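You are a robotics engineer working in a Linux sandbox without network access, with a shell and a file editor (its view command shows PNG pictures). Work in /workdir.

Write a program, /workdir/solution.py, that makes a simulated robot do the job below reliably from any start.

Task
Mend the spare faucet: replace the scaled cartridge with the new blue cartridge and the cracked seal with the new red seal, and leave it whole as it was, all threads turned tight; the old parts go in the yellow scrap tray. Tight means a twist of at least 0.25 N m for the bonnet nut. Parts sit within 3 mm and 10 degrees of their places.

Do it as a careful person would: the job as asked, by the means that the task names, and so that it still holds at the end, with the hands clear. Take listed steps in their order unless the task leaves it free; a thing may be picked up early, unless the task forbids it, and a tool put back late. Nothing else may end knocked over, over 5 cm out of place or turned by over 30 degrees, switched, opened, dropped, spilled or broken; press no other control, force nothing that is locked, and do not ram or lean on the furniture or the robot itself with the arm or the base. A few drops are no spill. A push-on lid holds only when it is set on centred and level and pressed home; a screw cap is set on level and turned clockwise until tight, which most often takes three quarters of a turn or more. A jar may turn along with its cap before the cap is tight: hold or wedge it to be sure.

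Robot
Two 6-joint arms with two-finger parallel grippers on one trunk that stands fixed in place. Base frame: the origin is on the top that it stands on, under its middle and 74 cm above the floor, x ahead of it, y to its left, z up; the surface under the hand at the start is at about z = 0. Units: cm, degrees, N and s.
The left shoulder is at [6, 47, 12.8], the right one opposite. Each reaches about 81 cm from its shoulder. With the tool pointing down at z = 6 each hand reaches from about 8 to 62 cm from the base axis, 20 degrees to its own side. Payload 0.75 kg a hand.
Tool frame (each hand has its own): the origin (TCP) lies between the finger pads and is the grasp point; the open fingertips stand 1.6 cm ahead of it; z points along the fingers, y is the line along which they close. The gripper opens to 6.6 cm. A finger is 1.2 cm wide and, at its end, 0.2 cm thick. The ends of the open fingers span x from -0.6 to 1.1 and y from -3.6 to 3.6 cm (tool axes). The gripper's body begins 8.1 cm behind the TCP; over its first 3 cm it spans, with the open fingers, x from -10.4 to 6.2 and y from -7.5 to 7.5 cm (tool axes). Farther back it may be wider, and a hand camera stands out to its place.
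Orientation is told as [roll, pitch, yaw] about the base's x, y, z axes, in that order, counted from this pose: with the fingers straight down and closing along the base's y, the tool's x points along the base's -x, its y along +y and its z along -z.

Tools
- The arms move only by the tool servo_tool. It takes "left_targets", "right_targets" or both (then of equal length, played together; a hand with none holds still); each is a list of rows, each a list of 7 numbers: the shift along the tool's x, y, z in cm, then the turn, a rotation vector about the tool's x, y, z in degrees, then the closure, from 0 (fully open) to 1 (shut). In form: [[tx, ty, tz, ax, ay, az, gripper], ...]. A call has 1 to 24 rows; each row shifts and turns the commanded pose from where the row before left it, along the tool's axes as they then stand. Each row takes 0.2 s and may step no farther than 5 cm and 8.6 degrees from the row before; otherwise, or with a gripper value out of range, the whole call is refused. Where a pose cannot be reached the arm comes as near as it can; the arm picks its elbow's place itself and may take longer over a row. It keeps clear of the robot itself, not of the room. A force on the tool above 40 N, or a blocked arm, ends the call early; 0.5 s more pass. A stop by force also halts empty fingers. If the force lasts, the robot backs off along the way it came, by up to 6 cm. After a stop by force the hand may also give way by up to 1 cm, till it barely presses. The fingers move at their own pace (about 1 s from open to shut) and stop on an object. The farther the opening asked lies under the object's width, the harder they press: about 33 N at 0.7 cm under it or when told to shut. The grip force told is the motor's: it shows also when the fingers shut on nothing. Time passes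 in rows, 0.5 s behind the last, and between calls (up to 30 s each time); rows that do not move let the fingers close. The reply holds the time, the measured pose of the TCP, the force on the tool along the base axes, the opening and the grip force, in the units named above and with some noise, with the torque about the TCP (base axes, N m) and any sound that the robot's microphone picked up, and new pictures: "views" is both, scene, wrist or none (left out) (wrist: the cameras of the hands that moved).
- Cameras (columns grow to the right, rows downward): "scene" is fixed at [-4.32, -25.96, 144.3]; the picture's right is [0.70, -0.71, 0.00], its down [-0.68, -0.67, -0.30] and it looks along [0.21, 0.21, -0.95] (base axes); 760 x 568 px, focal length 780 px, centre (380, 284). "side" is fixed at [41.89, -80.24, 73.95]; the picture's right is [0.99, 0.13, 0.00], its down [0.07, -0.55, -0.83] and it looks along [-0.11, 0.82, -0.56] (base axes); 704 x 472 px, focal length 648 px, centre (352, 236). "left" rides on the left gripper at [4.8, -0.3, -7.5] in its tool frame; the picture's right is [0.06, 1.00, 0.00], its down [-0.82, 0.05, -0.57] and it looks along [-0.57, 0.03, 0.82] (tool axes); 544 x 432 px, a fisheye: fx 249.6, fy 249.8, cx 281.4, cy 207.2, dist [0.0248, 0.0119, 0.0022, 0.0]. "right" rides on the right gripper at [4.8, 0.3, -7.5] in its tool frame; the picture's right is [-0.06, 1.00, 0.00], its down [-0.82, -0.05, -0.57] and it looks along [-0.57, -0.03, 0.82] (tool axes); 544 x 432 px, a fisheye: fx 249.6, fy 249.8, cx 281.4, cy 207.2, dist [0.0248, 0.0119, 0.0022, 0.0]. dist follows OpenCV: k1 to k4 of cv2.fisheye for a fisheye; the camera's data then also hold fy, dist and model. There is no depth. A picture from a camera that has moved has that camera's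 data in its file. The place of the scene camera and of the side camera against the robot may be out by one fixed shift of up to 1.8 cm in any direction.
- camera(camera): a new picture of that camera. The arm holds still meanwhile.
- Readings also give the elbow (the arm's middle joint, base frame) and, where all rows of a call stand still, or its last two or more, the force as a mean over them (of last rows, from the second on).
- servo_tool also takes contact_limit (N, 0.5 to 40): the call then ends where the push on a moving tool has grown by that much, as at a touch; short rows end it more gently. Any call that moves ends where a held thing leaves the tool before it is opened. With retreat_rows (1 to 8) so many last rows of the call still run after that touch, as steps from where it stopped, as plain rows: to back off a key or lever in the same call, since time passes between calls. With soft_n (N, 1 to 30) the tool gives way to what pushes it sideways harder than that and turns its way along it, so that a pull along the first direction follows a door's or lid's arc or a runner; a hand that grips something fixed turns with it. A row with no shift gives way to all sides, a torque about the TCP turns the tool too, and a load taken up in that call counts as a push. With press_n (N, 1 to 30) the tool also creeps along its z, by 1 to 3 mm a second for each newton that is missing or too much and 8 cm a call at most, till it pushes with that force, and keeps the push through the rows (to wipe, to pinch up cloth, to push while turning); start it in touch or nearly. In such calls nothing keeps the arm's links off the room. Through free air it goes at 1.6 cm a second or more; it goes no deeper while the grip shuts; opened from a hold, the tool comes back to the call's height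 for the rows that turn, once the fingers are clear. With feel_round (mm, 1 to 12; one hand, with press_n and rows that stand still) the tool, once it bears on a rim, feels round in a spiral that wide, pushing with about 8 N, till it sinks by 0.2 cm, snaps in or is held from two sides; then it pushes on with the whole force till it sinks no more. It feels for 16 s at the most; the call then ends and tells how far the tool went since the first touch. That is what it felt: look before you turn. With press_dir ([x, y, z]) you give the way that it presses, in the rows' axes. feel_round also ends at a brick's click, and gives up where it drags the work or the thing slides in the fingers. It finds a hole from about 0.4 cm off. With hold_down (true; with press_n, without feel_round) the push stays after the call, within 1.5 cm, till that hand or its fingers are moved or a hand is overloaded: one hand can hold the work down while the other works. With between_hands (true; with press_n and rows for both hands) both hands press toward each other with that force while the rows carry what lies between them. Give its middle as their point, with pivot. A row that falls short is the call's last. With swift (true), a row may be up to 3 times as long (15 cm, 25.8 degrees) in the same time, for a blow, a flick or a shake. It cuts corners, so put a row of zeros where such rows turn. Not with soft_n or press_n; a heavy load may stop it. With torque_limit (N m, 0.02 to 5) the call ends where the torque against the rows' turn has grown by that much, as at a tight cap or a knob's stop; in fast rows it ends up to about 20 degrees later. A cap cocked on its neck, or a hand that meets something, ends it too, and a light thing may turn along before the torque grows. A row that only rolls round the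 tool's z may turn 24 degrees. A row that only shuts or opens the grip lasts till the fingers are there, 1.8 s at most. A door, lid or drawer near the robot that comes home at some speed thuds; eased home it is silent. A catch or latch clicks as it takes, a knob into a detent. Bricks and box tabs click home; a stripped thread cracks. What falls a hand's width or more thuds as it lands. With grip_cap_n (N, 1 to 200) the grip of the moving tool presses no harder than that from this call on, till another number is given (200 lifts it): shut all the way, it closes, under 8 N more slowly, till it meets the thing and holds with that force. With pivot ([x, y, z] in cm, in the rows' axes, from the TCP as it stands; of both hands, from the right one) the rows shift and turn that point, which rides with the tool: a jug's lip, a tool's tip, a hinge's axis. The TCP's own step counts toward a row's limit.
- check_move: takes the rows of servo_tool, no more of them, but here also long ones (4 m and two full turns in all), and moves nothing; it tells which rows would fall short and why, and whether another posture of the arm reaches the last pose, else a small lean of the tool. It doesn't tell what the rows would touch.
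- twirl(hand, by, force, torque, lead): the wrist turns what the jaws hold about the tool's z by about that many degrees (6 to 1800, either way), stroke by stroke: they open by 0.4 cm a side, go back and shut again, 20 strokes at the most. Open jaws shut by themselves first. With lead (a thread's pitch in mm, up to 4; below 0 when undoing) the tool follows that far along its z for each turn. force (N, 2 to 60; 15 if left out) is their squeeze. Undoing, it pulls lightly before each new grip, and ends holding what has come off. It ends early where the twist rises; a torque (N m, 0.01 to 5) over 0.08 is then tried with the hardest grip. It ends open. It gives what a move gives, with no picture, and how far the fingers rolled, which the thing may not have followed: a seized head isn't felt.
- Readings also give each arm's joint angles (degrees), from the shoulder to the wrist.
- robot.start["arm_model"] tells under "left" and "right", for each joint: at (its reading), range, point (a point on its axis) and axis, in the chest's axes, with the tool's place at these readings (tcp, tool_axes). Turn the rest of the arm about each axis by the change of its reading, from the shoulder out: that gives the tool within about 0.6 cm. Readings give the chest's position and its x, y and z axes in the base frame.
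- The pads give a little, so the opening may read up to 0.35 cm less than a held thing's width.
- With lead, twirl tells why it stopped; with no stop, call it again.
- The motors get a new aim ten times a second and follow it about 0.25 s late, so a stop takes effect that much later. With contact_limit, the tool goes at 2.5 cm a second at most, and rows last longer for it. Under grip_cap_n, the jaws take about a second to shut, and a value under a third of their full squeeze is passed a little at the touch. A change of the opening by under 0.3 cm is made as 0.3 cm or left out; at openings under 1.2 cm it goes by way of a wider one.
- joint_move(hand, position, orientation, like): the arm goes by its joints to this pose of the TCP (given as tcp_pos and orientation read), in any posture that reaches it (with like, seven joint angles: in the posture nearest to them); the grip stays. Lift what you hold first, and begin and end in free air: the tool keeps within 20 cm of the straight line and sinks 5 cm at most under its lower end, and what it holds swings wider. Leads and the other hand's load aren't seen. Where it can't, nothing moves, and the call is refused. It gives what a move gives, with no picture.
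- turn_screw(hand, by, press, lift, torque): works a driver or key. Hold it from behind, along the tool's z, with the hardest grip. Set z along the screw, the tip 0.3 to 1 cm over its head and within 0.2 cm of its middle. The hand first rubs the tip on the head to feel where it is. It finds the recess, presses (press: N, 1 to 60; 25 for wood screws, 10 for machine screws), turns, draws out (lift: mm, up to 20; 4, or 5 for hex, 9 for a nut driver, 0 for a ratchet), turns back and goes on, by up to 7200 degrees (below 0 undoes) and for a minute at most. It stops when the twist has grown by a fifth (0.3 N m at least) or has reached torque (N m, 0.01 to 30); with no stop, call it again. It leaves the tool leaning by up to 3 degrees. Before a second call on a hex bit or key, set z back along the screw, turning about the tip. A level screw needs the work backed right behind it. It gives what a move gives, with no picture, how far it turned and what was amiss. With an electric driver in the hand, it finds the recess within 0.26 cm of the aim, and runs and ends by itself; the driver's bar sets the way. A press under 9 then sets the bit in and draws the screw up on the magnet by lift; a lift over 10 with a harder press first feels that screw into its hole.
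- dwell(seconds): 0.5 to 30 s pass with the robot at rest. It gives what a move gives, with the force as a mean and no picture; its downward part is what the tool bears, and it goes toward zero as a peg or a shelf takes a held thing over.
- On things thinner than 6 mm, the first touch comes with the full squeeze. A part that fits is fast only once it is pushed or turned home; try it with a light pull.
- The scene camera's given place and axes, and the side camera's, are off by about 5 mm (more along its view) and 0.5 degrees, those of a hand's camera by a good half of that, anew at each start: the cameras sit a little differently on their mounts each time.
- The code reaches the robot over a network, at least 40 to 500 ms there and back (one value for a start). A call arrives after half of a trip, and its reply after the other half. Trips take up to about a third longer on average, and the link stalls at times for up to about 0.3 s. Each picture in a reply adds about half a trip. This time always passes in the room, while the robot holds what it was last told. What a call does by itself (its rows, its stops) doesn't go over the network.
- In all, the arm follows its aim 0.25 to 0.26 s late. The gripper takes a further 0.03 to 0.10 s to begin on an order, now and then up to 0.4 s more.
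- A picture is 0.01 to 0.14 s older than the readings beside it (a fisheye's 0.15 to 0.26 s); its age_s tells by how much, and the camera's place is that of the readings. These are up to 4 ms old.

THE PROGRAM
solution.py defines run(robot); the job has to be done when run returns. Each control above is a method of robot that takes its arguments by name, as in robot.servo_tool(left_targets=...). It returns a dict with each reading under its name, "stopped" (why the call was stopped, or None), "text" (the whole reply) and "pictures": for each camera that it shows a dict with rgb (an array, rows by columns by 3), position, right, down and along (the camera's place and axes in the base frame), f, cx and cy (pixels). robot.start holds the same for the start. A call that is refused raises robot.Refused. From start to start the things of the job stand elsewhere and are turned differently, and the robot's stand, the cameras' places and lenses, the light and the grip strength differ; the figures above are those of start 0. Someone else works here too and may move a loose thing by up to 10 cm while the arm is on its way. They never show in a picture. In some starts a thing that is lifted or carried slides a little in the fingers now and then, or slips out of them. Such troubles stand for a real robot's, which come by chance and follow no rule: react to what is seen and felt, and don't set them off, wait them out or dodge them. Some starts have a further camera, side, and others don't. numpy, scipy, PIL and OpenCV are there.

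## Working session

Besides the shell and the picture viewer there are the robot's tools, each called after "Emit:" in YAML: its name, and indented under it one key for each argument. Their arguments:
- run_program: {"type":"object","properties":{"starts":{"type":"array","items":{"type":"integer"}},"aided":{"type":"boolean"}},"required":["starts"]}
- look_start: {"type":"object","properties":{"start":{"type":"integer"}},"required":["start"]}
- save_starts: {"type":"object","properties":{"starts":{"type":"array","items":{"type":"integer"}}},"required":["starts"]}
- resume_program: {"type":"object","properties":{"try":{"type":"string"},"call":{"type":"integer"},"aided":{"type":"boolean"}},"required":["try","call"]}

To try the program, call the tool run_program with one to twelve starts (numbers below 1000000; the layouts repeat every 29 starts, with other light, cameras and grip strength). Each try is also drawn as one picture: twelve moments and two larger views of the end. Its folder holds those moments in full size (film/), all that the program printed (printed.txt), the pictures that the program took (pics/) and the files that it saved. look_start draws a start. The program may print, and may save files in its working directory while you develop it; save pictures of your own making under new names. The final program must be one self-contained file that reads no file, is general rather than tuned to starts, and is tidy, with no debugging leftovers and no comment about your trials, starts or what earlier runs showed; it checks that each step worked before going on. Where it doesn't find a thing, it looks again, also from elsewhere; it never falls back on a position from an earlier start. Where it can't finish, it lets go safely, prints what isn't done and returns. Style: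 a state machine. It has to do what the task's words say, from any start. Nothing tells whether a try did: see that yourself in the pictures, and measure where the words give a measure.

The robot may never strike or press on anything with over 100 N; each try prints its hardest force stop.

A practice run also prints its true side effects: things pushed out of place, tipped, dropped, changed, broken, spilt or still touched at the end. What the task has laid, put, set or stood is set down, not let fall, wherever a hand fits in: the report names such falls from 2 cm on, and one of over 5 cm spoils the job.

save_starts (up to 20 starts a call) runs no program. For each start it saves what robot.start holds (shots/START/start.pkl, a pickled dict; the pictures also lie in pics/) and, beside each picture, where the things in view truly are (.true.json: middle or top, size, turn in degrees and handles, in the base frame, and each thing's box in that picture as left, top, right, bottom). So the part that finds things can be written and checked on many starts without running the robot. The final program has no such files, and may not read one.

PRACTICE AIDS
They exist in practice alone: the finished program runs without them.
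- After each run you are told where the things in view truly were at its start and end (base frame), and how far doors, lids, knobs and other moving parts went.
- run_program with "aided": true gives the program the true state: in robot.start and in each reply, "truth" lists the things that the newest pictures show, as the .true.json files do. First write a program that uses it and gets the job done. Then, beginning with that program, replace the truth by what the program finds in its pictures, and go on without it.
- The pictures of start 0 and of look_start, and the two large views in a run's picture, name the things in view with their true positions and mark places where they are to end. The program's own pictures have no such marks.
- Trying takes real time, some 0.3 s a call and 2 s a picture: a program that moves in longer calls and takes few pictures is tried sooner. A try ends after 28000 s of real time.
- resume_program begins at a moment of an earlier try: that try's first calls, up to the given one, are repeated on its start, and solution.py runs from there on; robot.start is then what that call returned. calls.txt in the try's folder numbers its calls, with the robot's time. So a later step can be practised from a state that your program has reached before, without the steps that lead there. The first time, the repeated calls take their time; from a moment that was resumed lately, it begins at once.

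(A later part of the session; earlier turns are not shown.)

Emit:
run_program:
  starts: [1,3,5,15,20,22]
  aided: true

```text
start 1: the program ran to its end; ended at 208 s after 138 calls; force stops 2, the hardest at 40 N; side effects: fc body was pushed out of place; picture: runs/006_start1/film.png
truly, at the start (base frame, cm): new blue cartridge middle [37.5, -10.9, 4.7], turned 28.0 degrees; new red seal middle [25.5, -24.0, 1.9], turned 90.0 degrees; faucet dome middle [29.5, 0.0, 12.0], turned -90.0 degrees; spare faucet lever middle [26.3, 0.0, 15.8], turned -90.0 degrees; yellow scrap tray inside top [37.5, 20.5, 1.3], turned 90.0 degrees; spare faucet body middle [28.0, 0.0, 6.1], turned -90.0 degrees; faucet parts board middle [31.5, 0.0, 1.2], turned -90.0 degrees; yellow scrap tray middle [37.5, 20.5, 2.2], turned -90.0 degrees; faucet leaflet middle [58.5, 0.1, 13.3], turned -90.0 degrees; dental floss pack middle [35.5, 42.0, 1.2], turned -98.0 degrees
truly, at the end (base frame, cm): new blue cartridge middle [37.5, -11.0, 4.7], turned 28.0 degrees; new red seal middle [25.5, -24.0, 1.9], turned 90.0 degrees; bonnet nut middle [30.3, 7.0, 12.2], turned -30.0 degrees; faucet dome middle [25.9, 32.4, 2.1], turned -51.0 degrees; spare faucet lever middle [23.7, 14.8, 1.7], turned -79.0 degrees; scaled cartridge middle [30.3, 7.1, 12.3], turned -61.0 degrees; cracked seal middle [30.3, 7.0, 12.5], turned -67.0 degrees; yellow scrap tray inside top [38.7, 21.3, 1.3], turned 64.0 degrees; spare faucet body middle [28.9, 6.3, 6.1], turned -61.0 degrees; faucet parts board middle [31.5, 0.0, 1.2], turned -90.0 degrees; yellow scrap tray middle [38.7, 21.3, 2.2], turned -116.0 degrees; faucet leaflet middle [58.5, 0.1, 13.3], turned -90.0 degrees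; blue t-shirt middle [28.3, -60.6, 3.2], its own corners (two of the hem, then the upper outer ends) [[20.4, -61.0, 0.1], [27.6, -60.2, 0.1], [33.3, -70.4, 0.1], [22.8, -52.9, 0.1]], the middle of its top edge [36.7, -62.8, 0.5], 21% lying open; dental floss pack middle [35.5, 42.0, 1.2], turned -98.0 degrees

start 3: the program ran to its end; ended at 170 s after 91 calls; force stops 8, the hardest at 54 N; side effects: fc nut is still touched; picture: runs/006_start3/film.png
truly, at the start (base frame, cm): new blue cartridge middle [39.5, -7.1, 4.7], turned -151.0 degrees; new red seal middle [30.5, -19.0, 1.9], turned 90.0 degrees; faucet dome middle [34.5, 5.0, 12.0], turned -90.0 degrees; spare faucet lever middle [31.3, 5.0, 15.8], turned -90.0 degrees; yellow scrap tray inside top [42.5, 25.5, 1.3], turned 90.0 degrees; spare faucet body middle [33.0, 5.0, 6.1], turned -90.0 degrees; yellow scrap tray middle [42.5, 25.5, 2.2], turned -90.0 degrees; faucet parts board middle [36.5, 5.0, 1.2], turned -90.0 degrees; dental floss pack middle [40.5, 47.0, 1.2], turned -98.0 degrees; faucet leaflet middle [63.5, 3.2, 13.3], turned -88.0 degrees
truly, at the end (base frame, cm): new blue cartridge middle [39.5, -7.2, 4.7], turned -151.0 degrees; new red seal middle [30.5, -19.1, 1.9], turned 90.0 degrees; bonnet nut middle [31.6, 9.1, 12.2], turned 33.0 degrees; faucet dome middle [30.0, 40.4, 2.1], turned -60.0 degrees; spare faucet lever middle [29.4, 19.0, 1.7], turned -90.0 degrees; scaled cartridge middle [31.7, 9.1, 12.3], turned -72.0 degrees; cracked seal middle [31.5, 9.1, 12.5], turned -72.0 degrees; yellow scrap tray inside top [42.5, 25.5, 1.3], turned 90.0 degrees; spare faucet body middle [30.2, 8.6, 6.1], turned -73.0 degrees; faucet parts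 board middle [36.5, 5.0, 1.2], turned -90.0 degrees; yellow scrap tray middle [42.5, 25.5, 2.2], turned -90.0 degrees; faucet leaflet middle [63.5, 3.2, 13.3], turned -88.0 degrees; blue t-shirt middle [33.3, -55.6, 3.2], its own corners (two of the hem, then the upper outer ends) [[25.4, -56.0, 0.1], [32.6, -55.2, 0.1], [38.3, -65.4, 0.1], [27.8, -47.9, 0.1]], the middle of its top edge [41.7, -57.8, 0.5], 21% lying open; dental floss pack middle [40.5, 47.0, 1.2], turned -98.0 degrees
Traceback (most recent call last):
  File "solution.py", line 487, in run
    explore(robot)
    ~~~~~~~^^^^^^^
  File "solution.py", line 546, in explore
    if a.reply["left_wrist_force"][2] < -18: raise Trouble("nut holds")
                                             ^^^^^^^^^^^^^^^^^^^^^^^^^^
<run_path>.Trouble: nut holds

start 5: the program ran to its end; ended at 149 s after 90 calls; force stops 3, the hardest at 46 N; side effects: fc nut is still touched; picture: runs/006_start5/film.png
truly, at the start (base frame, cm): new blue cartridge middle [41.7, -16.8, 4.7], turned -55.0 degrees; new red seal middle [30.5, -24.0, 1.9], turned 90.0 degrees; faucet dome middle [34.5, 0.0, 12.0], turned -90.0 degrees; spare faucet lever middle [31.3, 0.0, 15.8], turned -90.0 degrees; yellow scrap tray inside top [42.5, 20.5, 1.3], turned 90.0 degrees; spare faucet body middle [33.0, 0.0, 6.1], turned -90.0 degrees; faucet parts board middle [36.5, 0.0, 1.2], turned -90.0 degrees; yellow scrap tray middle [42.5, 20.5, 2.2], turned -90.0 degrees; faucet leaflet middle [63.0, 2.4, 13.3], turned -89.0 degrees; dental floss pack middle [40.5, 42.0, 1.2], turned -98.0 degrees
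truly, at the end (base frame, cm): new blue cartridge middle [41.8, -16.8, 4.7], turned -55.0 degrees; new red seal middle [30.5, -24.0, 1.9], turned 90.0 degrees; bonnet nut middle [34.9, 0.4, 12.3], turned 3.0 degrees; faucet dome middle [30.5, 35.7, 2.1], turned -54.0 degrees; spare faucet lever middle [29.4, 14.0, 1.7], turned -91.0 degrees; scaled cartridge middle [35.1, 0.3, 12.3], turned -90.0 degrees; cracked seal middle [34.9, 0.4, 12.5], turned -91.0 degrees; yellow scrap tray inside top [42.5, 20.5, 1.3], turned 90.0 degrees; spare faucet body middle [33.4, 0.3, 6.1], turned -88.0 degrees; faucet parts board middle [36.5, 0.0, 1.2], turned -90.0 degrees; yellow scrap tray middle [42.5, 20.5, 2.2], turned -90.0 degrees; faucet leaflet middle [63.0, 2.4, 13.3], turned -89.0 degrees; blue t-shirt middle [33.3, -60.6, 3.2], its own corners (two of the hem, then the upper outer ends) [[25.4, -61.0, 0.1], [32.6, -60.2, 0.1], [38.3, -70.4, 0.1], [27.8, -52.9, 0.1]], the middle of its top edge [41.7, -62.8, 0.5], 21% lying open; dental floss pack middle [40.5, 42.0, 1.2], turned -98.0 degrees
Traceback (most recent call last):
  File "solution.py", line 487, in run
    explore(robot)
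    ~~~~~~~^^^^^^^
  File "solution.py", line 546, in explore
    if a.reply["left_wrist_force"][2] < -18: raise Trouble("nut holds")
                                             ^^^^^^^^^^^^^^^^^^^^^^^^^^
<run_path>.Trouble: nut holds

start 15: the program ran to its end; ended at 128 s after 77 calls; force stops 1, the hardest at 40 N; side effects: fc nut is still touched; picture: runs/006_start15/film.png
truly, at the start (base frame, cm): new blue cartridge middle [30.8, -1.7, 4.7], turned 66.0 degrees; new red seal middle [30.5, -14.0, 1.9], turned 90.0 degrees; faucet dome middle [34.5, 10.0, 12.0], turned -90.0 degrees; spare faucet lever middle [31.3, 10.0, 15.8], turned -90.0 degrees; yellow scrap tray inside top [42.5, 30.5, 1.3], turned 90.0 degrees; blue t-shirt middle [33.3, -50.6, 3.2], its own corners (two of the hem, then the upper outer ends) [[25.4, -51.0, 0.1], [32.6, -50.2, 0.1], [38.2, -60.4, 0.1], [27.8, -42.9, 0.1]], the middle of its top edge [41.7, -52.9, 0.5], 21% lying open; spare faucet body middle [33.0, 10.0, 6.1], turned -90.0 degrees; yellow scrap tray middle [42.5, 30.5, 2.2], turned -90.0 degrees; faucet parts board middle [36.5, 10.0, 1.2], turned -90.0 degrees; dental floss pack middle [40.5, 52.0, 1.2], turned -98.0 degrees; faucet leaflet middle [64.6, 9.2, 13.3], turned -90.0 degrees
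truly, at the end (base frame, cm): new blue cartridge middle [30.8, -1.8, 4.7], turned 66.0 degrees; new red seal middle [30.5, -14.0, 1.9], turned 90.0 degrees; bonnet nut middle [34.5, 10.5, 12.3], turned -23.0 degrees; faucet dome middle [30.2, 43.1, 2.1], turned -63.0 degrees; spare faucet lever middle [29.4, 24.0, 1.7], turned -89.0 degrees; scaled cartridge middle [34.7, 10.5, 12.3], turned -88.0 degrees; cracked seal middle [34.5, 10.5, 12.5], turned -88.0 degrees; yellow scrap tray inside top [42.5, 30.5, 1.3], turned 90.0 degrees; spare faucet body middle [33.1, 10.5, 6.1], turned -88.0 degrees; faucet parts board middle [36.5, 10.0, 1.2], turned -90.0 degrees; yellow scrap tray middle [42.5, 30.5, 2.2], turned -90.0 degrees; blue t-shirt middle [33.3, -50.6, 3.2], its own corners (two of the hem, then the upper outer ends) [[25.4, -51.0, 0.1], [32.6, -50.2, 0.1], [38.2, -60.4, 0.1], [27.8, -42.9, 0.1]], the middle of its top edge [41.7, -52.9, 0.5], 21% lying open; faucet leaflet middle [64.6, 9.2, 13.3], turned -90.0 degrees; dental floss pack middle [40.5, 52.0, 1.2], turned -98.0 degrees
Traceback (most recent call last):
  File "solution.py", line 487, in run
    explore(robot)
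    ~~~~~~~^^^^^^^
  File "solution.py", line 546, in explore
    if a.reply["left_wrist_force"][2] < -18: raise Trouble("nut holds")
                                             ^^^^^^^^^^^^^^^^^^^^^^^^^^
<run_path>.Trouble: nut holds

start 20: the program ran to its end; ended at 135 s after 86 calls; force stops 0; side effects: fc nut is still touched; picture: runs/006_start20/film.png
truly, at the start (base frame, cm): new blue cartridge middle [27.9, -12.2, 4.7], turned -26.0 degrees; new red seal middle [25.5, -24.0, 1.9], turned 90.0 degrees; faucet dome middle [29.5, 0.0, 12.0], turned -90.0 degrees; spare faucet lever middle [26.3, 0.0, 15.8], turned -90.0 degrees; yellow scrap tray inside top [37.5, 20.5, 1.3], turned 90.0 degrees; spare faucet body middle [28.0, 0.0, 6.1], turned -90.0 degrees; faucet parts board middle [31.5, 0.0, 1.2], turned -90.0 degrees; yellow scrap tray middle [37.5, 20.5, 2.2], turned -90.0 degrees; faucet leaflet middle [59.2, 3.9, 13.3], turned -89.0 degrees; dental floss pack middle [35.5, 42.0, 1.2], turned -98.0 degrees
truly, at the end (base frame, cm): new blue cartridge middle [27.9, -12.2, 4.7], turned -26.0 degrees; new red seal middle [25.5, -24.0, 1.9], turned 90.0 degrees; bonnet nut middle [30.1, 0.9, 12.3], turned -35.0 degrees; faucet dome middle [25.8, 32.9, 2.1], turned -50.0 degrees; spare faucet lever middle [24.3, 13.9, 1.7], turned -90.0 degrees; scaled cartridge middle [30.3, 1.0, 12.3], turned -85.0 degrees; cracked seal middle [30.1, 0.9, 12.5], turned -85.0 degrees; yellow scrap tray inside top [37.5, 20.5, 1.3], turned 90.0 degrees; spare faucet body middle [28.6, 0.8, 6.1], turned -85.0 degrees; faucet parts board middle [31.5, 0.0, 1.2], turned -90.0 degrees; yellow scrap tray middle [37.5, 20.5, 2.2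], turned -90.0 degrees; faucet leaflet middle [59.2, 3.9, 13.3], turned -89.0 degrees; blue t-shirt middle [28.3, -60.6, 3.2], its own corners (two of the hem, then the upper outer ends) [[20.4, -61.0, 0.1], [27.6, -60.2, 0.1], [33.3, -70.4, 0.1], [22.8, -52.9, 0.1]], the middle of its top edge [36.7, -62.8, 0.5], 21% lying open; dental floss pack middle [35.5, 42.0, 1.2], turned -98.0 degrees
Traceback (most recent call last):
  File "solution.py", line 487, in run
    explore(robot)
    ~~~~~~~^^^^^^^
  File "solution.py", line 546, in explore
    if a.reply["left_wrist_force"][2] < -18: raise Trouble("nut holds")
                                             ^^^^^^^^^^^^^^^^^^^^^^^^^^
<run_path>.Trouble: nut holds

start 22: the program ran to its end; ended at 148 s after 97 calls; force stops 0; side effects: fc nut is still touched; picture: runs/006_start22/film.png
truly, at the start (base frame, cm): new blue cartridge middle [22.4, -11.3, 4.7], turned 150.0 degrees; new red seal middle [25.5, -24.0, 1.9], turned 90.0 degrees; faucet dome middle [29.5, 0.0, 12.0], turned -90.0 degrees; spare faucet lever middle [26.3, 0.0, 15.8], turned -90.0 degrees; yellow scrap tray inside top [37.5, 20.5, 1.3], turned 90.0 degrees; spare faucet body middle [28.0, 0.0, 6.1], turned -90.0 degrees; faucet parts board middle [31.5, 0.0, 1.2], turned -90.0 degrees; yellow scrap tray middle [37.5, 20.5, 2.2], turned -90.0 degrees; faucet leaflet middle [56.9, -1.7, 13.3], turned -88.0 degrees; dental floss pack middle [35.5, 42.0, 1.2], turned -98.0 degrees
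truly, at the end (base frame, cm): new blue cartridge middle [22.4, -11.4, 4.7], turned 150.0 degrees; new red seal middle [25.5, -24.0, 1.9], turned 90.0 degrees; bonnet nut middle [29.9, 0.8, 12.3], turned -3.0 degrees; faucet dome middle [25.5, 35.1, 2.1], turned -49.0 degrees; spare faucet lever middle [24.4, 13.9, 1.7], turned -91.0 degrees; scaled cartridge middle [30.1, 0.8, 12.3], turned -86.0 degrees; cracked seal middle [30.0, 0.8, 12.5], turned -86.0 degrees; yellow scrap tray inside top [37.5, 20.5, 1.3], turned 90.0 degrees; spare faucet body middle [28.5, 0.7, 6.1], turned -86.0 degrees; faucet parts board middle [31.5, 0.0, 1.2], turned -90.0 degrees; yellow scrap tray middle [37.5, 20.5, 2.2], turned -90.0 degrees; faucet leaflet middle [56.9, -1.7, 13.3], turned -88.0 degrees; blue t-shirt middle [28.3, -60.6, 3.2], its own corners (two of the hem, then the upper outer ends) [[20.4, -61.0, 0.1], [27.6, -60.2, 0.1], [33.2, -70.4, 0.1], [22.8, -52.9, 0.1]], the middle of its top edge [36.7, -62.9, 0.5], 21% lying open; dental floss pack middle [35.5, 42.0, 1.2], turned -98.0 degrees
Traceback (most recent call last):
  File "solution.py", line 487, in run
    explore(robot)
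    ~~~~~~~^^^^^^^
  File "solution.py", line 546, in explore
    if a.reply["left_wrist_force"][2] < -18: raise Trouble("nut holds")
                                             ^^^^^^^^^^^^^^^^^^^^^^^^^^
<run_path>.Trouble: nut holds
```

```bash
cd /workdir; grep -a -A200 "== at nut" runs/006_start20/dbg.txt | grep -a -v "look\|settle\|T scaled" | cut -c1-175 | sed 's/spare faucet //; s/ left / /' | head -70
```

```text
== at nut t 54.2 #36 [-0.04 -0.13 12.72] z [-0.  0. -1.] w 6.59 0.0 F [2.4, -4.5, 4.4] [0.26, 0.04, 0.01] q [63. 37. 53.  0. 90. -0.]
== rolled back t 56.3 #37 [ 0.09  0.08 12.59] z [ 0.    0.02 -1.  ] w 6.59 0.0 F [-1.4, 3.0, 0.5] [0.05, 0.03, 0.03] q [  63.   37.   54.    0.   90. -150.]
== nut gripped t 59.7 #40 [ 0.04 -0.03 12.57] z [-0.    0.01 -1.  ] w 4.29 31.8 F [0.2, -1.6, 1.0] [0.11, -0.06, 0.03] q [  63.   37.   54.    0.   89. -150.]
== nut turned t 61.5 #41 [-0.09  0.21 12.49] z [-0.02  0.02 -1.  ] w 4.29 31.4 F [0.5, -1.8, 7.1] [0.24, -0.04, -0.07] q [ 63.  37.  54.   0.  90. -51.]
     T body [-1.5  0.   6.1] -90.0 0 [0.9, 11.3] @ 61.5
     T bonnet nut [ 0.   0.  11.7] 7.0 0 [10.3, 13.0] @ 61.5
== nut turned t 63.5 #42 [-0.25 -0.08 12.46] z [-0.02  0.01 -1.  ] w 4.28 31.7 F [-1.3, 1.4, 5.0] [-0.01, 0.18, -0.08] q [63. 37. 54.  1. 90. 50.]
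     T body [-1.5  0.   6.1] -90.0 0 [0.9, 11.3] @ 63.5
     T bonnet nut [ 0.   0.  11.7] 107.0 0 [10.4, 13.1] @ 63.5
== nut turned t 65.3 #43 [-0.09 -0.2  12.51] z [-0.01  0.   -1.  ] w 4.29 32.1 F [-1.8, 3.1, 0.0] [0.05, -0.09, -0.06] q [ 63.  37.  54.   1.  89. 150.]
     T body [-1.5  0.   6.1] -90.0 0 [0.9, 11.3] @ 65.3
     T bonnet nut [ 0.   0.  11.8] -154.0 0 [10.4, 13.1] @ 65.3
== rolled back t 70.0 #45 [ 0.12 -0.05 12.47] z [-0.    0.01 -1.  ] w 6.59 0.1 F [-1.9, 3.8, -0.5] [-0.19, -0.18, 0.04] q [  63.   37.   54.    0.   89. -150.]
== nut gripped t 72.5 #47 [-0.05  0.01 12.65] z [-0.01  0.   -1.  ] w 4.29 31.8 F [10.1, -18.6, 1.3] [0.58, 0.03, 0.0] q [  63.   37.   55.    1.   89. -150.]
== nut turned t 74.3 #48 [-0.13  0.06 12.66] z [-0.02  0.   -1.  ] w 4.29 32.1 F [6.0, -9.9, 0.3] [-0.1, -0.1, -0.07] q [ 63.  37.  55.   1.  89. -50.]
     T body [-1.5  0.   6.1] -90.0 0 [0.9, 11.3] @ 74.3
     T bonnet nut [ 0.   0.  11.8] -55.0 0 [10.4, 13.2] @ 74.3
== nut turned t 76.3 #49 [-0.23 -0.03 12.76] z [-0.02 -0.01 -1.  ] w 4.28 32.0 F [6.0, -10.2, 0.5] [0.02, 0.08, -0.09] q [63. 37. 55.  1. 89. 50.]
     T body [-1.5  0.   6.1] -90.0 0 [0.9, 11.3] @ 76.3
     T bonnet nut [ 0.   0.  11.8] 46.0 0 [10.5, 13.2] @ 76.3
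== nut turned t 78.4 #50 [-0.08 -0.08 12.75] z [-0.01 -0.01 -1.  ] w 4.29 31.8 F [2.6, -6.3, 0.3] [-0.08, 0.05, -0.09] q [ 63.  36.  55.   1.  88. 150.]
     T body [-1.5  0.   6.1] -90.0 0 [0.9, 11.3] @ 78.4
     T bonnet nut [ 0.   0.  11.9] 146.0 0 [10.5, 13.2] @ 78.4
== rolled back t 83.5 #52 [-0.19 -0.03 12.69] z [-0.01 -0.01 -1.  ] w 6.59 0.1 F [5.8, -12.3, 1.7] [0.25, 0.12, 0.0] q [  63.   36.   55.    1.   88. -150.]
== nut gripped t 87.6 #56 [ 0.17 -0.14 13.  ] z [ 0.01 -0.02 -1.  ] w 4.29 31.8 F [7.4, -16.8, 6.6] [0.5, 0.13, -0.03] q [  63.   36.   55.    1.   88. -150.]
== nut turned t 89.3 #57 [-0.02  0.3  12.97] z [-0.01 -0.   -1.  ] w 4.29 32.0 F [-6.6, 14.9, 0.7] [-0.31, -0.43, -0.1] q [ 63.  36.  55.   1.  89. -51.]
     T body [-1.5  0.   6.1] -90.0 0 [0.9, 11.3] @ 89.3
     T bonnet nut [ 0.   0.  11.9] -116.0 0 [10.6, 13.3] @ 89.3
== nut turned t 91.4 #58 [-0.34  0.01 12.97] z [-0.01 -0.01 -1.  ] w 4.29 31.9 F [-2.3, 2.3, 1.6] [0.22, 0.17, -0.04] q [63. 36. 56.  1. 88. 50.]
     T body [-1.5  0.   6.1] -90.0 0 [0.9, 11.3] @ 91.4
     T bonnet nut [ 0.  0. 12.] -15.0 0 [10.6, 13.3] @ 91.4
== nut turned t 93.4 #59 [-0.05 -0.32 13.03] z [ 0.   -0.03 -1.  ] w 4.28 31.6 F [-2.2, 4.3, -0.1] [-0.24, -0.31, -0.07] q [ 63.  36.  55.   1.  87. 150.]
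     T body [-1.5  0.   6.1] -90.0 0 [0.9, 11.3] @ 93.4
     T bonnet nut [ 0.  0. 12.] 85.0 0 [10.7, 13.4] @ 93.4
== rolled back t 98.4 #61 [-0.1  -0.06 13.08] z [ 0.   -0.01 -1.  ] w 6.57 0.1 F [-4.8, 10.4, -6.1] [-0.28, -0.04, 0.02] q [  63.   36.   55.    1.   88. -150.]
== nut gripped t 102.5 #65 [ 0.12 -0.1  12.55] z [-0.  0. -1.] w 4.29 31.8 F [3.2, -4.4, -0.2] [-0.1, 0.01, -0.06] q [  63.   37.   54.    1.   89. -150.]
== nut turned t 104.3 #66 [-0.1   0.13 12.55] z [-0.01  0.01 -1.  ] w 4.29 31.8 F [-2.4, 3.8, 0.7] [-0.3, -0.24, -0.11] q [ 63.  37.  54.   0.  90. -50.]
     T body [-1.5  0.   6.1] -90.0 0 [0.9, 11.3] @ 104.3
     T bonnet nut [ 0.   0.  12.1] -176.0 0 [10.7, 13.4] @ 104.3
== nut turned t 106.3 #67 [-0.29 -0.11 12.56] z [-0.02  0.   -1.  ] w 4.29 31.5 F [-2.1, 3.1, 0.3] [-0.13, 0.23, -0.04] q [63. 37. 54.  1. 89. 50.]
     T body [-1.5 -0.1  6.1] -90.0 0 [0.9, 11.3] @ 106.3
     T bonnet nut [ 0.  -0.1 12.1] -76.0 0 [10.7, 13.4] @ 106.3
== nut turned t 108.4 #68 [-0.13 -0.29 12.65] z [-0. -0. -1.] w 4.29 31.6 F [-1.8, 3.8, -2.3] [-0.23, -0.35, -0.03] q [ 63.  37.  54.   1.  89. 150.]
     T body [-1.5 -0.1  6.1] -90.0 0 [0.9, 11.3] @ 108.4
     T bonnet nut [ 0.  -0.1 12.1] 24.0 0 [10.8, 13.5] @ 108.4
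== rolled back t 113.5 #70 [-0.19 -0.26 12.78] z [-0.  0. -1.] w 6.59 0.0 F [4.2, -9.1, 0.5] [-0.02, 0.01, 0.01] q [  63.   37.   54.    1.   89. -149.]
== nut gripped t 117.7 #74 [ 0.13 -0.2  13.26] z [ 0. -0. -1.] w 4.29 31.3 F [-2.8, 7.3, -3.1] [-0.33, -0.09, -0.04] q [  63.   37.   53.    1.   89. -149.]
== nut turned t 119.5 #75 [-0.1   0.12 13.24] z [-0.01  0.01 -1.  ] w 4.29 32.0 F [-2.4, 5.8, -0.3] [-0.14, -0.28, -0.06] q [ 63.  37.  53.   1.  91. -51.]
     T body [-1.5 -0.1  6.1] -90.0 0 [0.9, 11.3] @ 119.5
     T bonnet nut [ 0.  -0.1 12.2] 123.0 0 [10.8, 13.5] @ 119.5
== nut turned t 121.6 #76 [-0.36 -0.16 13.3 ] z [-0.01  0.01 -1.  ] w 4.29 31.3 F [-3.5, 6.6, 0.3] [0.12, 0.29, -0.04] q [63. 37. 53.  1. 91. 50.]
     T body [-1.4 -0.1  6.1] -90.0 0 [0.9, 11.3] @ 121.6
     T bonnet nut [ 0.1 -0.1 12.2] -136.0 0 [10.9, 13.6] @ 121.6
== nut turned t 123.5 #77 [-0.07 -0.39 13.31] z [-0.   -0.01 -1.  ] w 4.29 30.8 F [0.2, -0.6, -0.7] [0.06, -0.02, -0.05] q [ 63.  37.  53.   1.  89. 150.]
     T body [-1.4 -0.1  6.1] -90.0 0 [0.9, 11.3] @ 123.5
     T bonnet nut [ 0.1 -0.1 12.3] -36.0 0 [10.9, 13.6] @ 123.5
     T bonnet nut [ 0.1 -0.1 12.3] -36.0 0 [10.9, 13.6] @ 126.7
== regrip nut t 131.4 #84 [ 0.1  -0.27 13.51] z [ 0.12 -0.24 -0.96] w 6.59 0.1 F [5.5, -12.8, 1.4] [0.27, 0.03, -0.01] q [63. 25. 74.  0. 66.  0.]
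== nut gripped t 133.1 #85 [-0.09 -0.36 13.52] z [ 0.11 -0.24 -0.96] w 4.29 31.5 F [4.8, -9.8, -0.6] [0.07, 0.1, -0.04] q [63. 25. 74.  0. 66.  0.]
== nut tugged t 134.9 #86 [ 0.43  0.61 13.51] z [ 0.11 -0.21 -0.97] w 4.29 31.3 F [-5.6, 12.7, -18.2] [-0.4, -0.05, 0.05] q [62. 25. 74.  0. 68. -0.]
     T body [-0.9  0.8  6.1] -85.0 0 [0.9, 11.3] @ 134.9
     T bonnet nut [ 0.6  0.9 12.3] -35.0 0 [10.9, 13.7] @ 134.9
```

```bash
cd /workdir
for s in 1 3 5 15; do echo "--- $s"; grep -a -B3 -A1 "TEXT" runs/006_start$s/dbg.txt | cut -c1-200 | sed 's/ left / /' | head -14; done
```

```text
--- 1
  settle [ 0.06  0.13 -0.1 ] [-0.16  0.07 -0.22]
  settle [0.18 0.08 0.03] [-0.36 -0.22 -0.19]
== at lever t 11.1 #9 [-0.03  0.02 16.04] z [ 0.34  0.01 -0.94] w 6.6 0.0 F [2.3, -5.7, 3.0] [0.0, 0.04, 0.05] q [ 71.  30.  62. -19.  82.  70.]
   TEXT ['heard: pop']
  look 151 change [-0.04 -0.01 -0.02] [ 0.   -0.01 -0.08] err [-0.08  0.07  0.15 -0.31  0.13  1.9 ] [-0.04  0.01  0.13]
--
  settle [-0.06 -0.04  0.01] [-0.2  -0.26 -0.06]
== at dome t 33.5 #25 [ 0.06  0.04 13.39] z [ 0.11 -0.23 -0.97] w 6.55 0.0 F [-5.8, 11.4, -2.0] [-0.21, -0.21, -0.01] q [63. 25. 74.  1. 66. -2.]
== dome gripped t 35.3 #26 [-0.16 -0.16 13.42] z [ 0.11 -0.23 -0.97] w 5.15 29.1 F [-2.4, 3.3, 2.6] [0.25, 0.07, 0.1] q [63. 25. 74.  1. 66. -2.]
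   TEXT ['heard: pop']
  look 164 change [-0.06 -0.01  0.03] [ 0.08  0.07 -0.03] err [ 0.27 -0.01  0.27 -0.68  0.12  2.13] [-0.06  0.04  0.11]
--
     T bonnet nut [ 0.6  1.2 16. ] -34.0 3 [14.5, 17.5] @ 138.9
     T scaled cartridge [ 0.8  1.2 16. ] -84.0 3 [12.1, 19.9] @ 138.9
--- 3
  settle [-0.03  0.12 -0.1 ] [-0.46  0.13 -0.17]
  settle [ 0.01  0.1  -0.09] [-0.46  0.03 -0.27]
== at lever t 12.5 #8 [-0.08 -0.02 16.12] z [ 0.33  0.01 -0.94] w 6.59 0.1 F [-1.9, 3.6, -0.6] [-0.05, -0.12, -0.04] q [ 61.  25.  70. -16.  79.  66.]
   TEXT ['heard: pop']
  look 152 change [-0.01 -0.02 -0.01] [ 0.   -0.03 -0.1 ] err [ 0.26  0.06 -0.09 -1.4  -1.96 -0.94] [-0.86 -0.07  0.02]
--
  settle [ 0.01 -0.07  0.09] [-0.59 -0.64 -0.05]
== at dome t 37.8 #22 [-0.01  0.07 13.31] z [ 0.13 -0.2  -0.97] w 6.59 0.1 F [-7.3, 9.1, -2.8] [-0.13, -0.2, -0.02] q [54. 22. 78.  2. 67. -1.]
== dome gripped t 39.6 #23 [-0.23 -0.09 13.33] z [ 0.13 -0.21 -0.97] w 5.18 29.9 F [-6.6, 7.1, -0.4] [-0.24, -0.07, 0.04] q [54. 22. 78.  3. 68. -1.]
   TEXT ['heard: pop']
  look 164 change [-0.04 -0.02 -0.02] [ 0.1  -0.   -0.18] err [ 0.59 -0.09  0.28 -1.85 -2.36 -0.71] [-1.01 -0.04  0.01]
--
  settle [0.21 0.17 0.3 ] [ 0.16 -0.47  0.24]
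  settle [-0.14 -0.16  0.32] [-0.26 -0.62 -0.03]
--- 5
  settle [-0.17 -0.12  0.05] [0.21 0.15 0.12]
  settle [0.03 0.04 0.02] [0.21 0.15 0.22]
== at lever t 12.0 #9 [-0.03 -0.04 16.08] z [ 0.34 -0.   -0.94] w 6.6 0.1 F [-6.4, 13.1, -3.2] [-0.22, -0.19, -0.1] q [ 66.  34.  55. -19.  81.  66.]
   TEXT ['heard: pop']
  look 159 change [-0.01  0.01  0.04] [ 0.02  0.03 -0.09] err [-0.31  0.05 -0.04  0.84  1.01  0.4 ] [0.16 0.07 0.03]
--
  settle [ 0.02 -0.04  0.28] [-0.29 -0.17 -0.13]
  settle [ 0.    0.   -0.12] [-0.07 -0.16 -0.21]
== at dome t 32.8 #22 [-0.   -0.   13.52] z [ 0.13 -0.22 -0.97] w 6.55 0.2 F [1.4, -1.7, -4.3] [-0.19, -0.16, -0.05] q [59. 30. 66. -0. 68. -1.]
   TEXT ['heard: pop']
== dome gripped t 34.5 #23 [-0.12 -0.05 13.6 ] z [ 0.13 -0.22 -0.97] w 5.17 33.1 F [2.5, -4.8, -0.6] [-0.02, -0.08, 0.01] q [59. 30. 66.  0. 69. -1.]
--
  settle [-0.03  0.41 -0.21] [0.72 0.35 0.44]
  settle [-0.15  0.4  -0.14] [0.56 0.64 0.05]
--- 15
  settle [-0.14 -0.04  0.31] [-0.14 -0.13 -0.05]
  settle [-0.01 -0.04  0.05] [-0.38 -0.22 -0.59]
== at lever t 7.8 #6 [ 0.01  0.04 16.05] z [ 0.34  0.01 -0.94] w 6.6 0.2 F [-5.2, 9.5, -2.9] [-0.27, -0.03, -0.06] q [ 57.  15.  85. -14.  72.  65.]
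   TEXT ['heard: pop']
  look 154 change [-0.02  0.01  0.  ] [ 0.05 -0.   -0.07] err [ 0.57  0.16  0.14 -4.2  -1.94 -1.8 ] [-1.06 -0.58  0.05]
--
  settle [-0.1   0.08 -0.28] [ 0.61 -0.14 -0.52]
  settle [-0.12  0.01 -0.06] [ 0.33 -0.08 -0.29]
== lever down t 16.4 #11 [-2.01 13.98  2.89] z [ 0.35 -0.01 -0.94] w 2.58 33.5 F [-2.9, 2.6, 13.4] [0.09, 0.24, 0.06] q [ 47.   5. 128. -22.  37.  68.]
   TEXT ['stops so far: 1, the hardest at 40 N', 'stopped in row 1 (left hand): the force on the tool passed its limit at 40 N (the readings are from after the stop); the commanded pose is now the mea
   TEXT ['stops so far: 1, the hardest at 40 N']
  look 73 change [ 0.04  0.03 -0.04] [ 0.11  0.04 -0.13] err [ 0.51  0.21 -0.05 -4.11 -1.66 -1.76] [-0.97 -0.53  0.08]
== lever parked t 19.1 #13 [-3.55 14.1   7.81] z [ 0.34 -0.   -0.94] w 6.6 0.1 F [1.5, -0.1, -6.6] [-0.19, -0.2, -0.09] q [ 49.  -3. 127. -17.  47.  65.]
     T spare faucet lever [-5.1 14.   1.7] -89.0 11 [-0.4, 3.7] @ 19.1
```

```bash
cd /workdir && for s in 1 3 5 15; do echo "--- $s"; grep -a "^==\|stopped in\|heard" runs/006_start$s/dbg.txt | sed "s/'stops so far[^']*', //; s/ left / /; s/(the readings.*//" | cut -c1-150 | grep -a -B1 -A1 "stopped in" | head -16; done; grep -a -A60 "== nut tugged" runs/006_start1/dbg.txt | grep -a -v "look\|settle\|stops so far: ., the hardest at .. N'\]" | cut -c1-170 | head -24
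```

```text
--- 1
== nut lifted t 138.9 #88 [ 0.31  0.93 17.73] z [ 0.09 -0.18 -0.98] w 4.3 28.6 F [-4.3, 5.9, -33.4] [-0.15, -0.54, 0.02] q [62. 25. 66.  1. 77. -4.]
   TEXT ['stopped in row 3 (left hand): the force on the tool passed its limit at 40 N 
   TEXT ['stopped in row 2 (left hand): the force on the tool passed its limit at 40 N 
   TEXT ['stopped in row 4 (left hand): the held thing the tool; the commanded pose is now the measured one']
== nut down t 146.8 #95 [-14.33  20.96   2.72] z [ 0.2  -0.17 -0.96] w 0.0 23.0 F [-0.2, -0.9, 5.1] [0.25, 0.06, 0.1] q [ 77.  -6. 142. -17.  33.  48.
--
== seal gripped t 162.8 #109 [ 0.42  5.81 14.  ] z [ 0.11 -0.22 -0.97] w 4.3 28.6 F [-3.3, 5.0, 0.4] [0.0, -0.3, 0.05] q [59. 16. 87.  2. 63. -7.]
   TEXT ['stopped in row 8 (left hand): the held thing the tool; the commanded pose is now the measured one']
== seal lifted t 165.3 #111 [ 0.88  6.03 18.3 ] z [ 0.11 -0.22 -0.97] w 0.0 22.8 F [-1.0, 2.8, -1.7] [-0.17, -0.2, 0.02] q [59. 14. 81.  2. 70. -7.]
--
== cartridge gripped t 185.2 #125 [ 0.59  6.82 15.33] z [-0.01 -0.43 -0.9 ] w 4.28 29.1 F [-1.7, 0.8, 6.2] [0.07, 0.08, -0.06] q [ 53.  10.  95.  19. 
   TEXT ['stopped in row 6 (left hand): the held thing the tool; the commanded pose is now the measured one']
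== cartridge tugged t 186.8 #127 [ 0.98  7.09 16.57] z [ 0.01 -0.42 -0.91] w 1.12 28.5 F [1.0, -1.7, 0.8] [-0.06, -0.01, 0.03] q [ 52.   9.  94.  18. 
== cartridge lifted t 188.8 #128 [ 0.37  7.63 17.96] z [-0.03 -0.37 -0.93] w 1.05 29.2 F [-5.5, 5.9, -26.2] [-0.22, -0.28, 0.24] q [ 53.   9.  90.  16
   TEXT ['stopped in row 3 (left hand): the held thing the tool; the commanded pose is now the measured one']
== scaled down t 195.2 #132 [ 7.87 23.03  7.98] z [-0.01 -0.42 -0.91] w 0.0 23.0 F [1.4, -0.7, 4.1] [0.11, 0.21, -0.18] q [ 26.   7. 115.  30.  50. -8
--- 3
== dome lifted t 42.9 #24 [ 0.27  0.29 19.52] z [ 0.14 -0.2  -0.97] w 5.18 30.2 F [4.2, -5.0, -3.1] [-0.11, 0.04, 0.01] q [54. 21. 68.  2. 79.  0.]
   TEXT ['stopped in row 3 (left hand): the force on the tool passed its limit at 40 N 
== dome down t 54.2 #31 [-3.93 33.61  4.62] z [ 0.23 -0.11 -0.97] w 5.18 30.1 F [-1.9, 0.9, 1.5] [-0.2, -0.14, -0.02] q [ 13.  -8. 145.   5.  34. -14.
== dome parked t 57.1 #33 [-5.35 34.17  8.58] z [ 0.23 -0.11 -0.97] w 6.59 0.2 F [0.7, 0.4, -6.7] [-0.09, -0.2, 0.05] q [ 13. -16. 143.   4.  45. -13.
   TEXT ['stopped in row 14 (left hand): the force on the tool passed its limit at 40 N 
== over nut t 67.2 #39 [-0.38 -0.22 17.91] z [ 0.13 -0.2  -0.97] w 6.59 0.3 F [-3.2, 1.1, 3.5] [0.29, 0.43, -0.66] q [53. 24. 73.  0. 74. -2.]
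   TEXT ['stopped in row 2 (left hand): the force on the tool passed its limit at 40 N 
   TEXT ['stopped in row 3 (left hand): the force on the tool passed its limit at 46 N 
   TEXT ['stopped in row 2 (left hand): the force on the tool passed its limit at 46 N 
   TEXT ['stopped in row 2 (left hand): the force on the tool passed its limit at 54 N 
   TEXT ['stopped in row 2 (left hand): the force on the tool passed its limit at 54 N 
   TEXT ['stopped in row 2 (left hand): the force on the tool passed its limit at 52 N 
== at nut t 75.6 #45 [ 0.4   3.03 16.54] z [ 0.    0.02 -1.  ] w 6.59 0.1 F [-6.4, 8.3, -3.0] [-0.24, -0.09, -0.02] q [ 50.  32.  63.  -1.  90. -17.]
== rolled back t 77.9 #46 [ 3.78  4.61 16.08] z [ 0.09  0.02 -1.  ] w 6.59 0.0 F [4.7, 1.3, -0.7] [-0.14, 0.0, 0.42] q [  49.   32.   63.   -2.   89. 
   TEXT ['stopped in row 2 (left hand): the arm was blocked (hand on something outside); the commanded pose is now the measured one']
== nut gripped t 83.8 #50 [ 2.39  1.37 14.07] z [ 0.04 -0.02 -1.  ] w 0.0 20.8 F [17.0, -13.8, 9.8] [0.24, 0.57, 0.38] q [  51.   36.   60.    2.   88
--- 5
== dome lifted t 37.6 #24 [ 0.06  0.13 20.18] z [ 0.14 -0.23 -0.96] w 5.17 33.0 F [-7.5, 12.8, -5.8] [-0.2, -0.16, -0.02] q [59. 29. 55. -0. 80. -0.]
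   TEXT ['stopped in row 4 (left hand): the force on the tool passed its limit at 46 N 
== dome down t 47.8 #31 [-3.68 33.74  4.75] z [ 0.24 -0.11 -0.96] w 5.17 32.8 F [-4.7, 2.1, 4.3] [0.05, -0.3, -0.02] q [ 27.  -6. 143.  -3.  31.   2.]
--
== over nut t 59.5 #38 [ 0.01 -0.07 18.6 ] z [ 0.14 -0.22 -0.97] w 6.58 0.6 F [-5.3, 8.4, 3.7] [-0.13, 0.07, -0.46] q [58. 32. 57.  1. 74. -3.]
   TEXT ['stopped in row 2 (left hand): the force on the tool passed its limit at 42 N 
   TEXT ['stopped in row 1 (left hand): the force on the tool passed its limit at 40 N 
== at nut t 66.0 #44 [ 0.01 -0.56 12.88] z [-0.01  0.01 -1.  ] w 6.58 0.1 F [1.7, -0.8, -3.7] [-0.27, -0.09, -0.03] q [58. 47. 35.  1. 98. -3.]
--- 15
== lever down t 16.4 #11 [-2.01 13.98  2.89] z [ 0.35 -0.01 -0.94] w 2.58 33.5 F [-2.9, 2.6, 13.4] [0.09, 0.24, 0.06] q [ 47.   5. 128. -22.  37.  68.
   TEXT ['stopped in row 1 (left hand): the force on the tool passed its limit at 40 N 
== lever parked t 19.1 #13 [-3.55 14.1   7.81] z [ 0.34 -0.   -0.94] w 6.6 0.1 F [1.5, -0.1, -6.6] [-0.19, -0.2, -0.09] q [ 49.  -3. 127. -17.  47.  6
== nut tugged t 135.9 #87 left [ 0.17  0.53 13.56] z [ 0.11 -0.21 -0.97] w 4.3 28.1 F [-3.4, 4.8, -15.7] [-0.55, -0.04, 0.04] q [63. 25. 74.  1. 67. -3.]
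     T spare faucet body [-1.1  0.6  6.1] -86.0 0 [0.9, 11.3] @ 135.9
     T bonnet nut [ 0.4  0.7 12.3] -33.0 0 [10.9, 13.6] @ 135.9
== nut lifted t 138.9 #88 left [ 0.31  0.93 17.73] z [ 0.09 -0.18 -0.98] w 4.3 28.6 F [-4.3, 5.9, -33.4] [-0.15, -0.54, 0.02] q [62. 25. 66.  1. 77. -4.]
     T spare faucet body [-0.6  0.8  9.8] -84.0 3 [4.0, 15.6] @ 138.9
     T bonnet nut [ 0.6  1.2 16. ] -34.0 3 [14.5, 17.5] @ 138.9
     T scaled cartridge [ 0.8  1.2 16. ] -84.0 3 [12.1, 19.9] @ 138.9
     T cracked seal [ 0.6  1.2 16.2] -84.0 3 [15.9, 16.6] @ 138.9
   TEXT ['stops so far: 1, the hardest at 40 N', 'stopped in row 3 (left hand): the force on the tool passed its limit at 40 N (the readings are from after the stop); the
   TEXT ['stops so far: 2, the hardest at 40 N', 'stopped in row 2 (left hand): the force on the tool passed its limit at 40 N (the readings are from after the stop); the
   TEXT ['stops so far: 2, the hardest at 40 N', 'stopped in row 4 (left hand): the held thing left the tool; the commanded pose is now the measured one']
== nut down t 146.8 #95 left [-14.33  20.96   2.72] z [ 0.2  -0.17 -0.96] w 0.0 23.0 F [-0.2, -0.9, 5.1] [0.25, 0.06, 0.1] q [ 77.  -6. 142. -17.  33.  48.]
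== nut parked t 150.0 #97 left [-14.47  21.62   2.96] z [ 0.19 -0.16 -0.97] w 6.6 0.1 F [0.3, -0.3, -7.4] [-0.29, -0.07, -0.09] q [ 77.  -8. 142. -16.  36.  47.]
     T bonnet nut [ 0.5  5.9 12.2] -33.0 0 [10.9, 13.6] @ 150.0
== over seal t 157.3 #103 left [ 0.53  5.9  18.  ] z [ 0.11 -0.22 -0.97] w 6.6 0.1 F [-0.8, 1.6, 0.0] [-0.14, -0.17, 0.0] q [59. 14. 82.  2. 69. -6.]
     T scaled cartridge [ 0.7  5.9 12.3] -68.0 0 [8.5, 16.0] @ 154.2
     T cracked seal [ 0.5  5.9 12.5] -67.0 0 [12.3, 12.7] @ 154.2
== at seal t 160.2 #106 left [ 0.59  5.89 13.98] z [ 0.11 -0.23 -0.97] w 6.6 0.0 F [-5.7, 9.8, -2.0] [-0.3, -0.06, 0.04] q [59. 15. 87.  2. 63. -7.]
== seal gripped t 162.8 #109 left [ 0.42  5.81 14.  ] z [ 0.11 -0.22 -0.97] w 4.3 28.6 F [-3.3, 5.0, 0.4] [0.0, -0.3, 0.05] q [59. 16. 87.  2. 63. -7.]
     T cracked seal [ 0.5  5.9 12.5] -67.0 0 [12.3, 12.7] @ 162.8
   TEXT ['stops so far: 2, the hardest at 40 N', 'stopped in row 8 (left hand): the held thing left the tool; the commanded pose is now the measured one']
== seal lifted t 165.3 #111 left [ 0.88  6.03 18.3 ] z [ 0.11 -0.22 -0.97] w 0.0 22.8 F [-1.0, 2.8, -1.7] [-0.17, -0.2, 0.02] q [59. 14. 81.  2. 70. -7.]
     T spare faucet body [-0.6  6.2  6.1] -62.0 0 [0.9, 11.3] @ 165.3
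     T scaled cartridge [ 0.9  6.9 12.3] -63.0 0 [8.5, 16.0] @ 165.3
```

```bash
cd /workdir && for s in 3 22; do echo "--- $s"; grep -a "^==\|look" runs/006_start$s/dbg.txt | sed "s/ left / /; s/ z \[.*//" | cut -c1-150 | head -24; done
```

```text
--- 3
  look 292 change [-0.57 -0.2  -0.01] [-0.67 -2.34 -0.92] err [ 0.29 -0.17 -0.14 -1.43 -1.72 -1.06] [-0.83 -0.12 -0.  ]
  look 143 change [ 0.01 -0.04 -0.16] [0.01 0.1  0.08] err [ 0.28  0.02 -0.12 -1.36 -1.84 -0.93] [-0.84 -0.09  0.  ]
== over lever t 6.5 #3 [-1.38 -0.05 19.84]
  look 95 change [ 0.01  0.02 -0.02] [-0.03 -0.03  0.07] err [ 0.24  0.04 -0.08 -1.38 -1.92 -0.87] [-0.86 -0.07  0.02]
== at lever t 12.5 #8 [-0.08 -0.02 16.12]
  look 152 change [-0.01 -0.02 -0.01] [ 0.   -0.03 -0.1 ] err [ 0.26  0.06 -0.09 -1.4  -1.96 -0.94] [-0.86 -0.07  0.02]
== lever pulled t 16.4 #10 [ 0.03 -0.24 18.57]
  look 44 change [0.02 0.   0.05] [0.04 0.12 0.35] err [ 0.23  0.06 -0.18 -1.28 -1.7  -0.76] [-0.85 -0.07  0.03]
== lever down t 22.6 #13 [-1.93 14.07  2.84]
  look 67 change [ 0.02  0.01 -0.  ] [-0.02  0.04  0.02] err [ 0.22  0.07 -0.18 -1.23 -1.71 -0.77] [-0.83 -0.06  0.04]
== lever parked t 26.7 #15 [-3.66 13.98  7.4 ]
  look 184 change [-0.24  0.01 -0.05] [-0.1  -0.54 -0.16] err [ 0.43 -0.17  0.22 -1.63 -2.25 -0.71] [-0.99 -0.03  0.01]
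== over dome t 34.9 #20 [-0.05  0.05 18.48]
  look 130 change [-0.04 -0.05 -0.07] [ 0.04 -0.15 -0.02] err [ 0.52 -0.12  0.25 -1.81 -2.39 -0.59] [-1.01 -0.03  0.  ]
== at dome t 37.8 #22 [-0.01  0.07 13.31]
== dome gripped t 39.6 #23 [-0.23 -0.09 13.33]
  look 164 change [-0.04 -0.02 -0.02] [ 0.1  -0.   -0.18] err [ 0.59 -0.09  0.28 -1.85 -2.36 -0.71] [-1.01 -0.04  0.01]
== dome lifted t 42.9 #24 [ 0.27  0.29 19.52]
  look 64 change [-0.22 -1.37  2.52] [-2.66 -3.22  0.62] err [ 1.06 -2.63 -1.8   0.22 -1.58 -0.82] [-2.03 -0.6   0.8 ]
== dome down t 54.2 #31 [-3.93 33.61  4.62]
  look 44 change [-0.05  0.14  0.03] [0.24 0.29 0.  ] err [ 0.95 -2.58 -1.83  0.01 -1.25 -0.81] [-2.04 -0.54  0.82]
== dome parked t 57.1 #33 [-5.35 34.17  8.58]
  look 81 change [-0.31 -0.11 -0.35] [0.1  0.66 0.45] err [ 1.23 -2.36 -1.51  0.35 -1.3  -0.09] [-2.06 -0.47  0.8 ]
== over nut t 67.2 #39 [-0.38 -0.22 17.91]
--- 22
  look 283 change [-0.2   0.13  0.25] [-0.18  0.32  1.57] err [-0.22 -0.13 -0.07  0.43  0.22  1.52] [-0.22  0.12  0.09]
  look 145 change [ 0.04 -0.14 -0.09] [ 0.07 -0.05  0.03] err [-0.26 -0.04 -0.13  0.36  0.22  1.5 ] [-0.24 -0.01  0.06]
== over lever t 7.8 #6 [-1.48 -0.07 19.94]
  look 103 change [ 0.01 -0.02 -0.04] [ 0.   -0.   -0.02] err [-0.26 -0.   -0.14  0.35  0.2   1.49] [-0.23 -0.01  0.05]
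== at lever t 12.5 #11 [ 0.06  0.07 16.23]
  look 150 change [0.   0.01 0.01] [ 0.02 -0.03 -0.03] err [-0.26 -0.02 -0.13  0.32  0.2   1.46] [-0.23 -0.01  0.05]
== lever pulled t 15.7 #13 [-0.13  0.15 18.93]
  look 47 change [-0.03 -0.02  0.08] [-0.16  0.2   0.32] err [-0.3  -0.06 -0.13  0.61  0.21  1.56] [-0.24 -0.01  0.1 ]
== lever down t 22.3 #18 [-1.88 13.86  2.9 ]
  look 70 change [ 0.07  0.04 -0.01] [ 0.16  0.   -0.12] err [-0.29 -0.03 -0.15  0.59  0.31  1.42] [-0.16  0.01  0.1 ]
== lever parked t 25.9 #20 [-3.56 14.18  7.4 ]
  look 177 change [-0.2   0.01 -0.07] [ 0.37 -0.49 -0.05] err [-0.04 -0.11  0.11 -0.07  0.24  1.64] [-0.27  0.    0.1 ]
== over dome t 32.1 #24 [ 0.03 -0.04 18.51]
  look 127 change [-0.   -0.05 -0.04] [ 0.   -0.16 -0.03] err [ 0.02 -0.04  0.05 -0.24  0.17  1.7 ] [-0.28 -0.01  0.08]
== at dome t 36.8 #29 [ 0.01  0.05 13.23]
== dome gripped t 38.5 #30 [-0.16 -0.04 13.2 ]
  look 161 change [-0.06 -0.    0.03] [ 0.06  0.04 -0.08] err [ 0.07 -0.07  0.03 -0.22  0.28  1.67] [-0.3  -0.01  0.08]
== dome lifted t 41.5 #31 [ 0.15  0.17 19.89]
  look 58 change [-0.2  -1.24  2.06] [-3.6  -3.22  0.69] err [-0.17 -2.21 -1.96  1.08 -0.33  1.38] [-1.39 -0.4   0.68]
== dome down t 48.6 #35 [-3.43 33.23  4.5 ]
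  look 37 change [-0.13 -0.01 -0.02] [-0.    0.31 -0.3 ] err [-0.17 -2.29 -1.94  1.44 -0.03  0.85] [-1.43 -0.43  0.64]
== dome parked t 51.9 #37 [-5.74 34.34  7.92]
  look 144 change [ 1.2   0.53 -3.19] [4.79 0.87 0.77] err [-1.76  0.43  0.24  0.21 -0.28  0.04] [-1.71 -0.6   0.74]
== over nut t 60.9 #43 [-0.14 -0.14 18.71]
```

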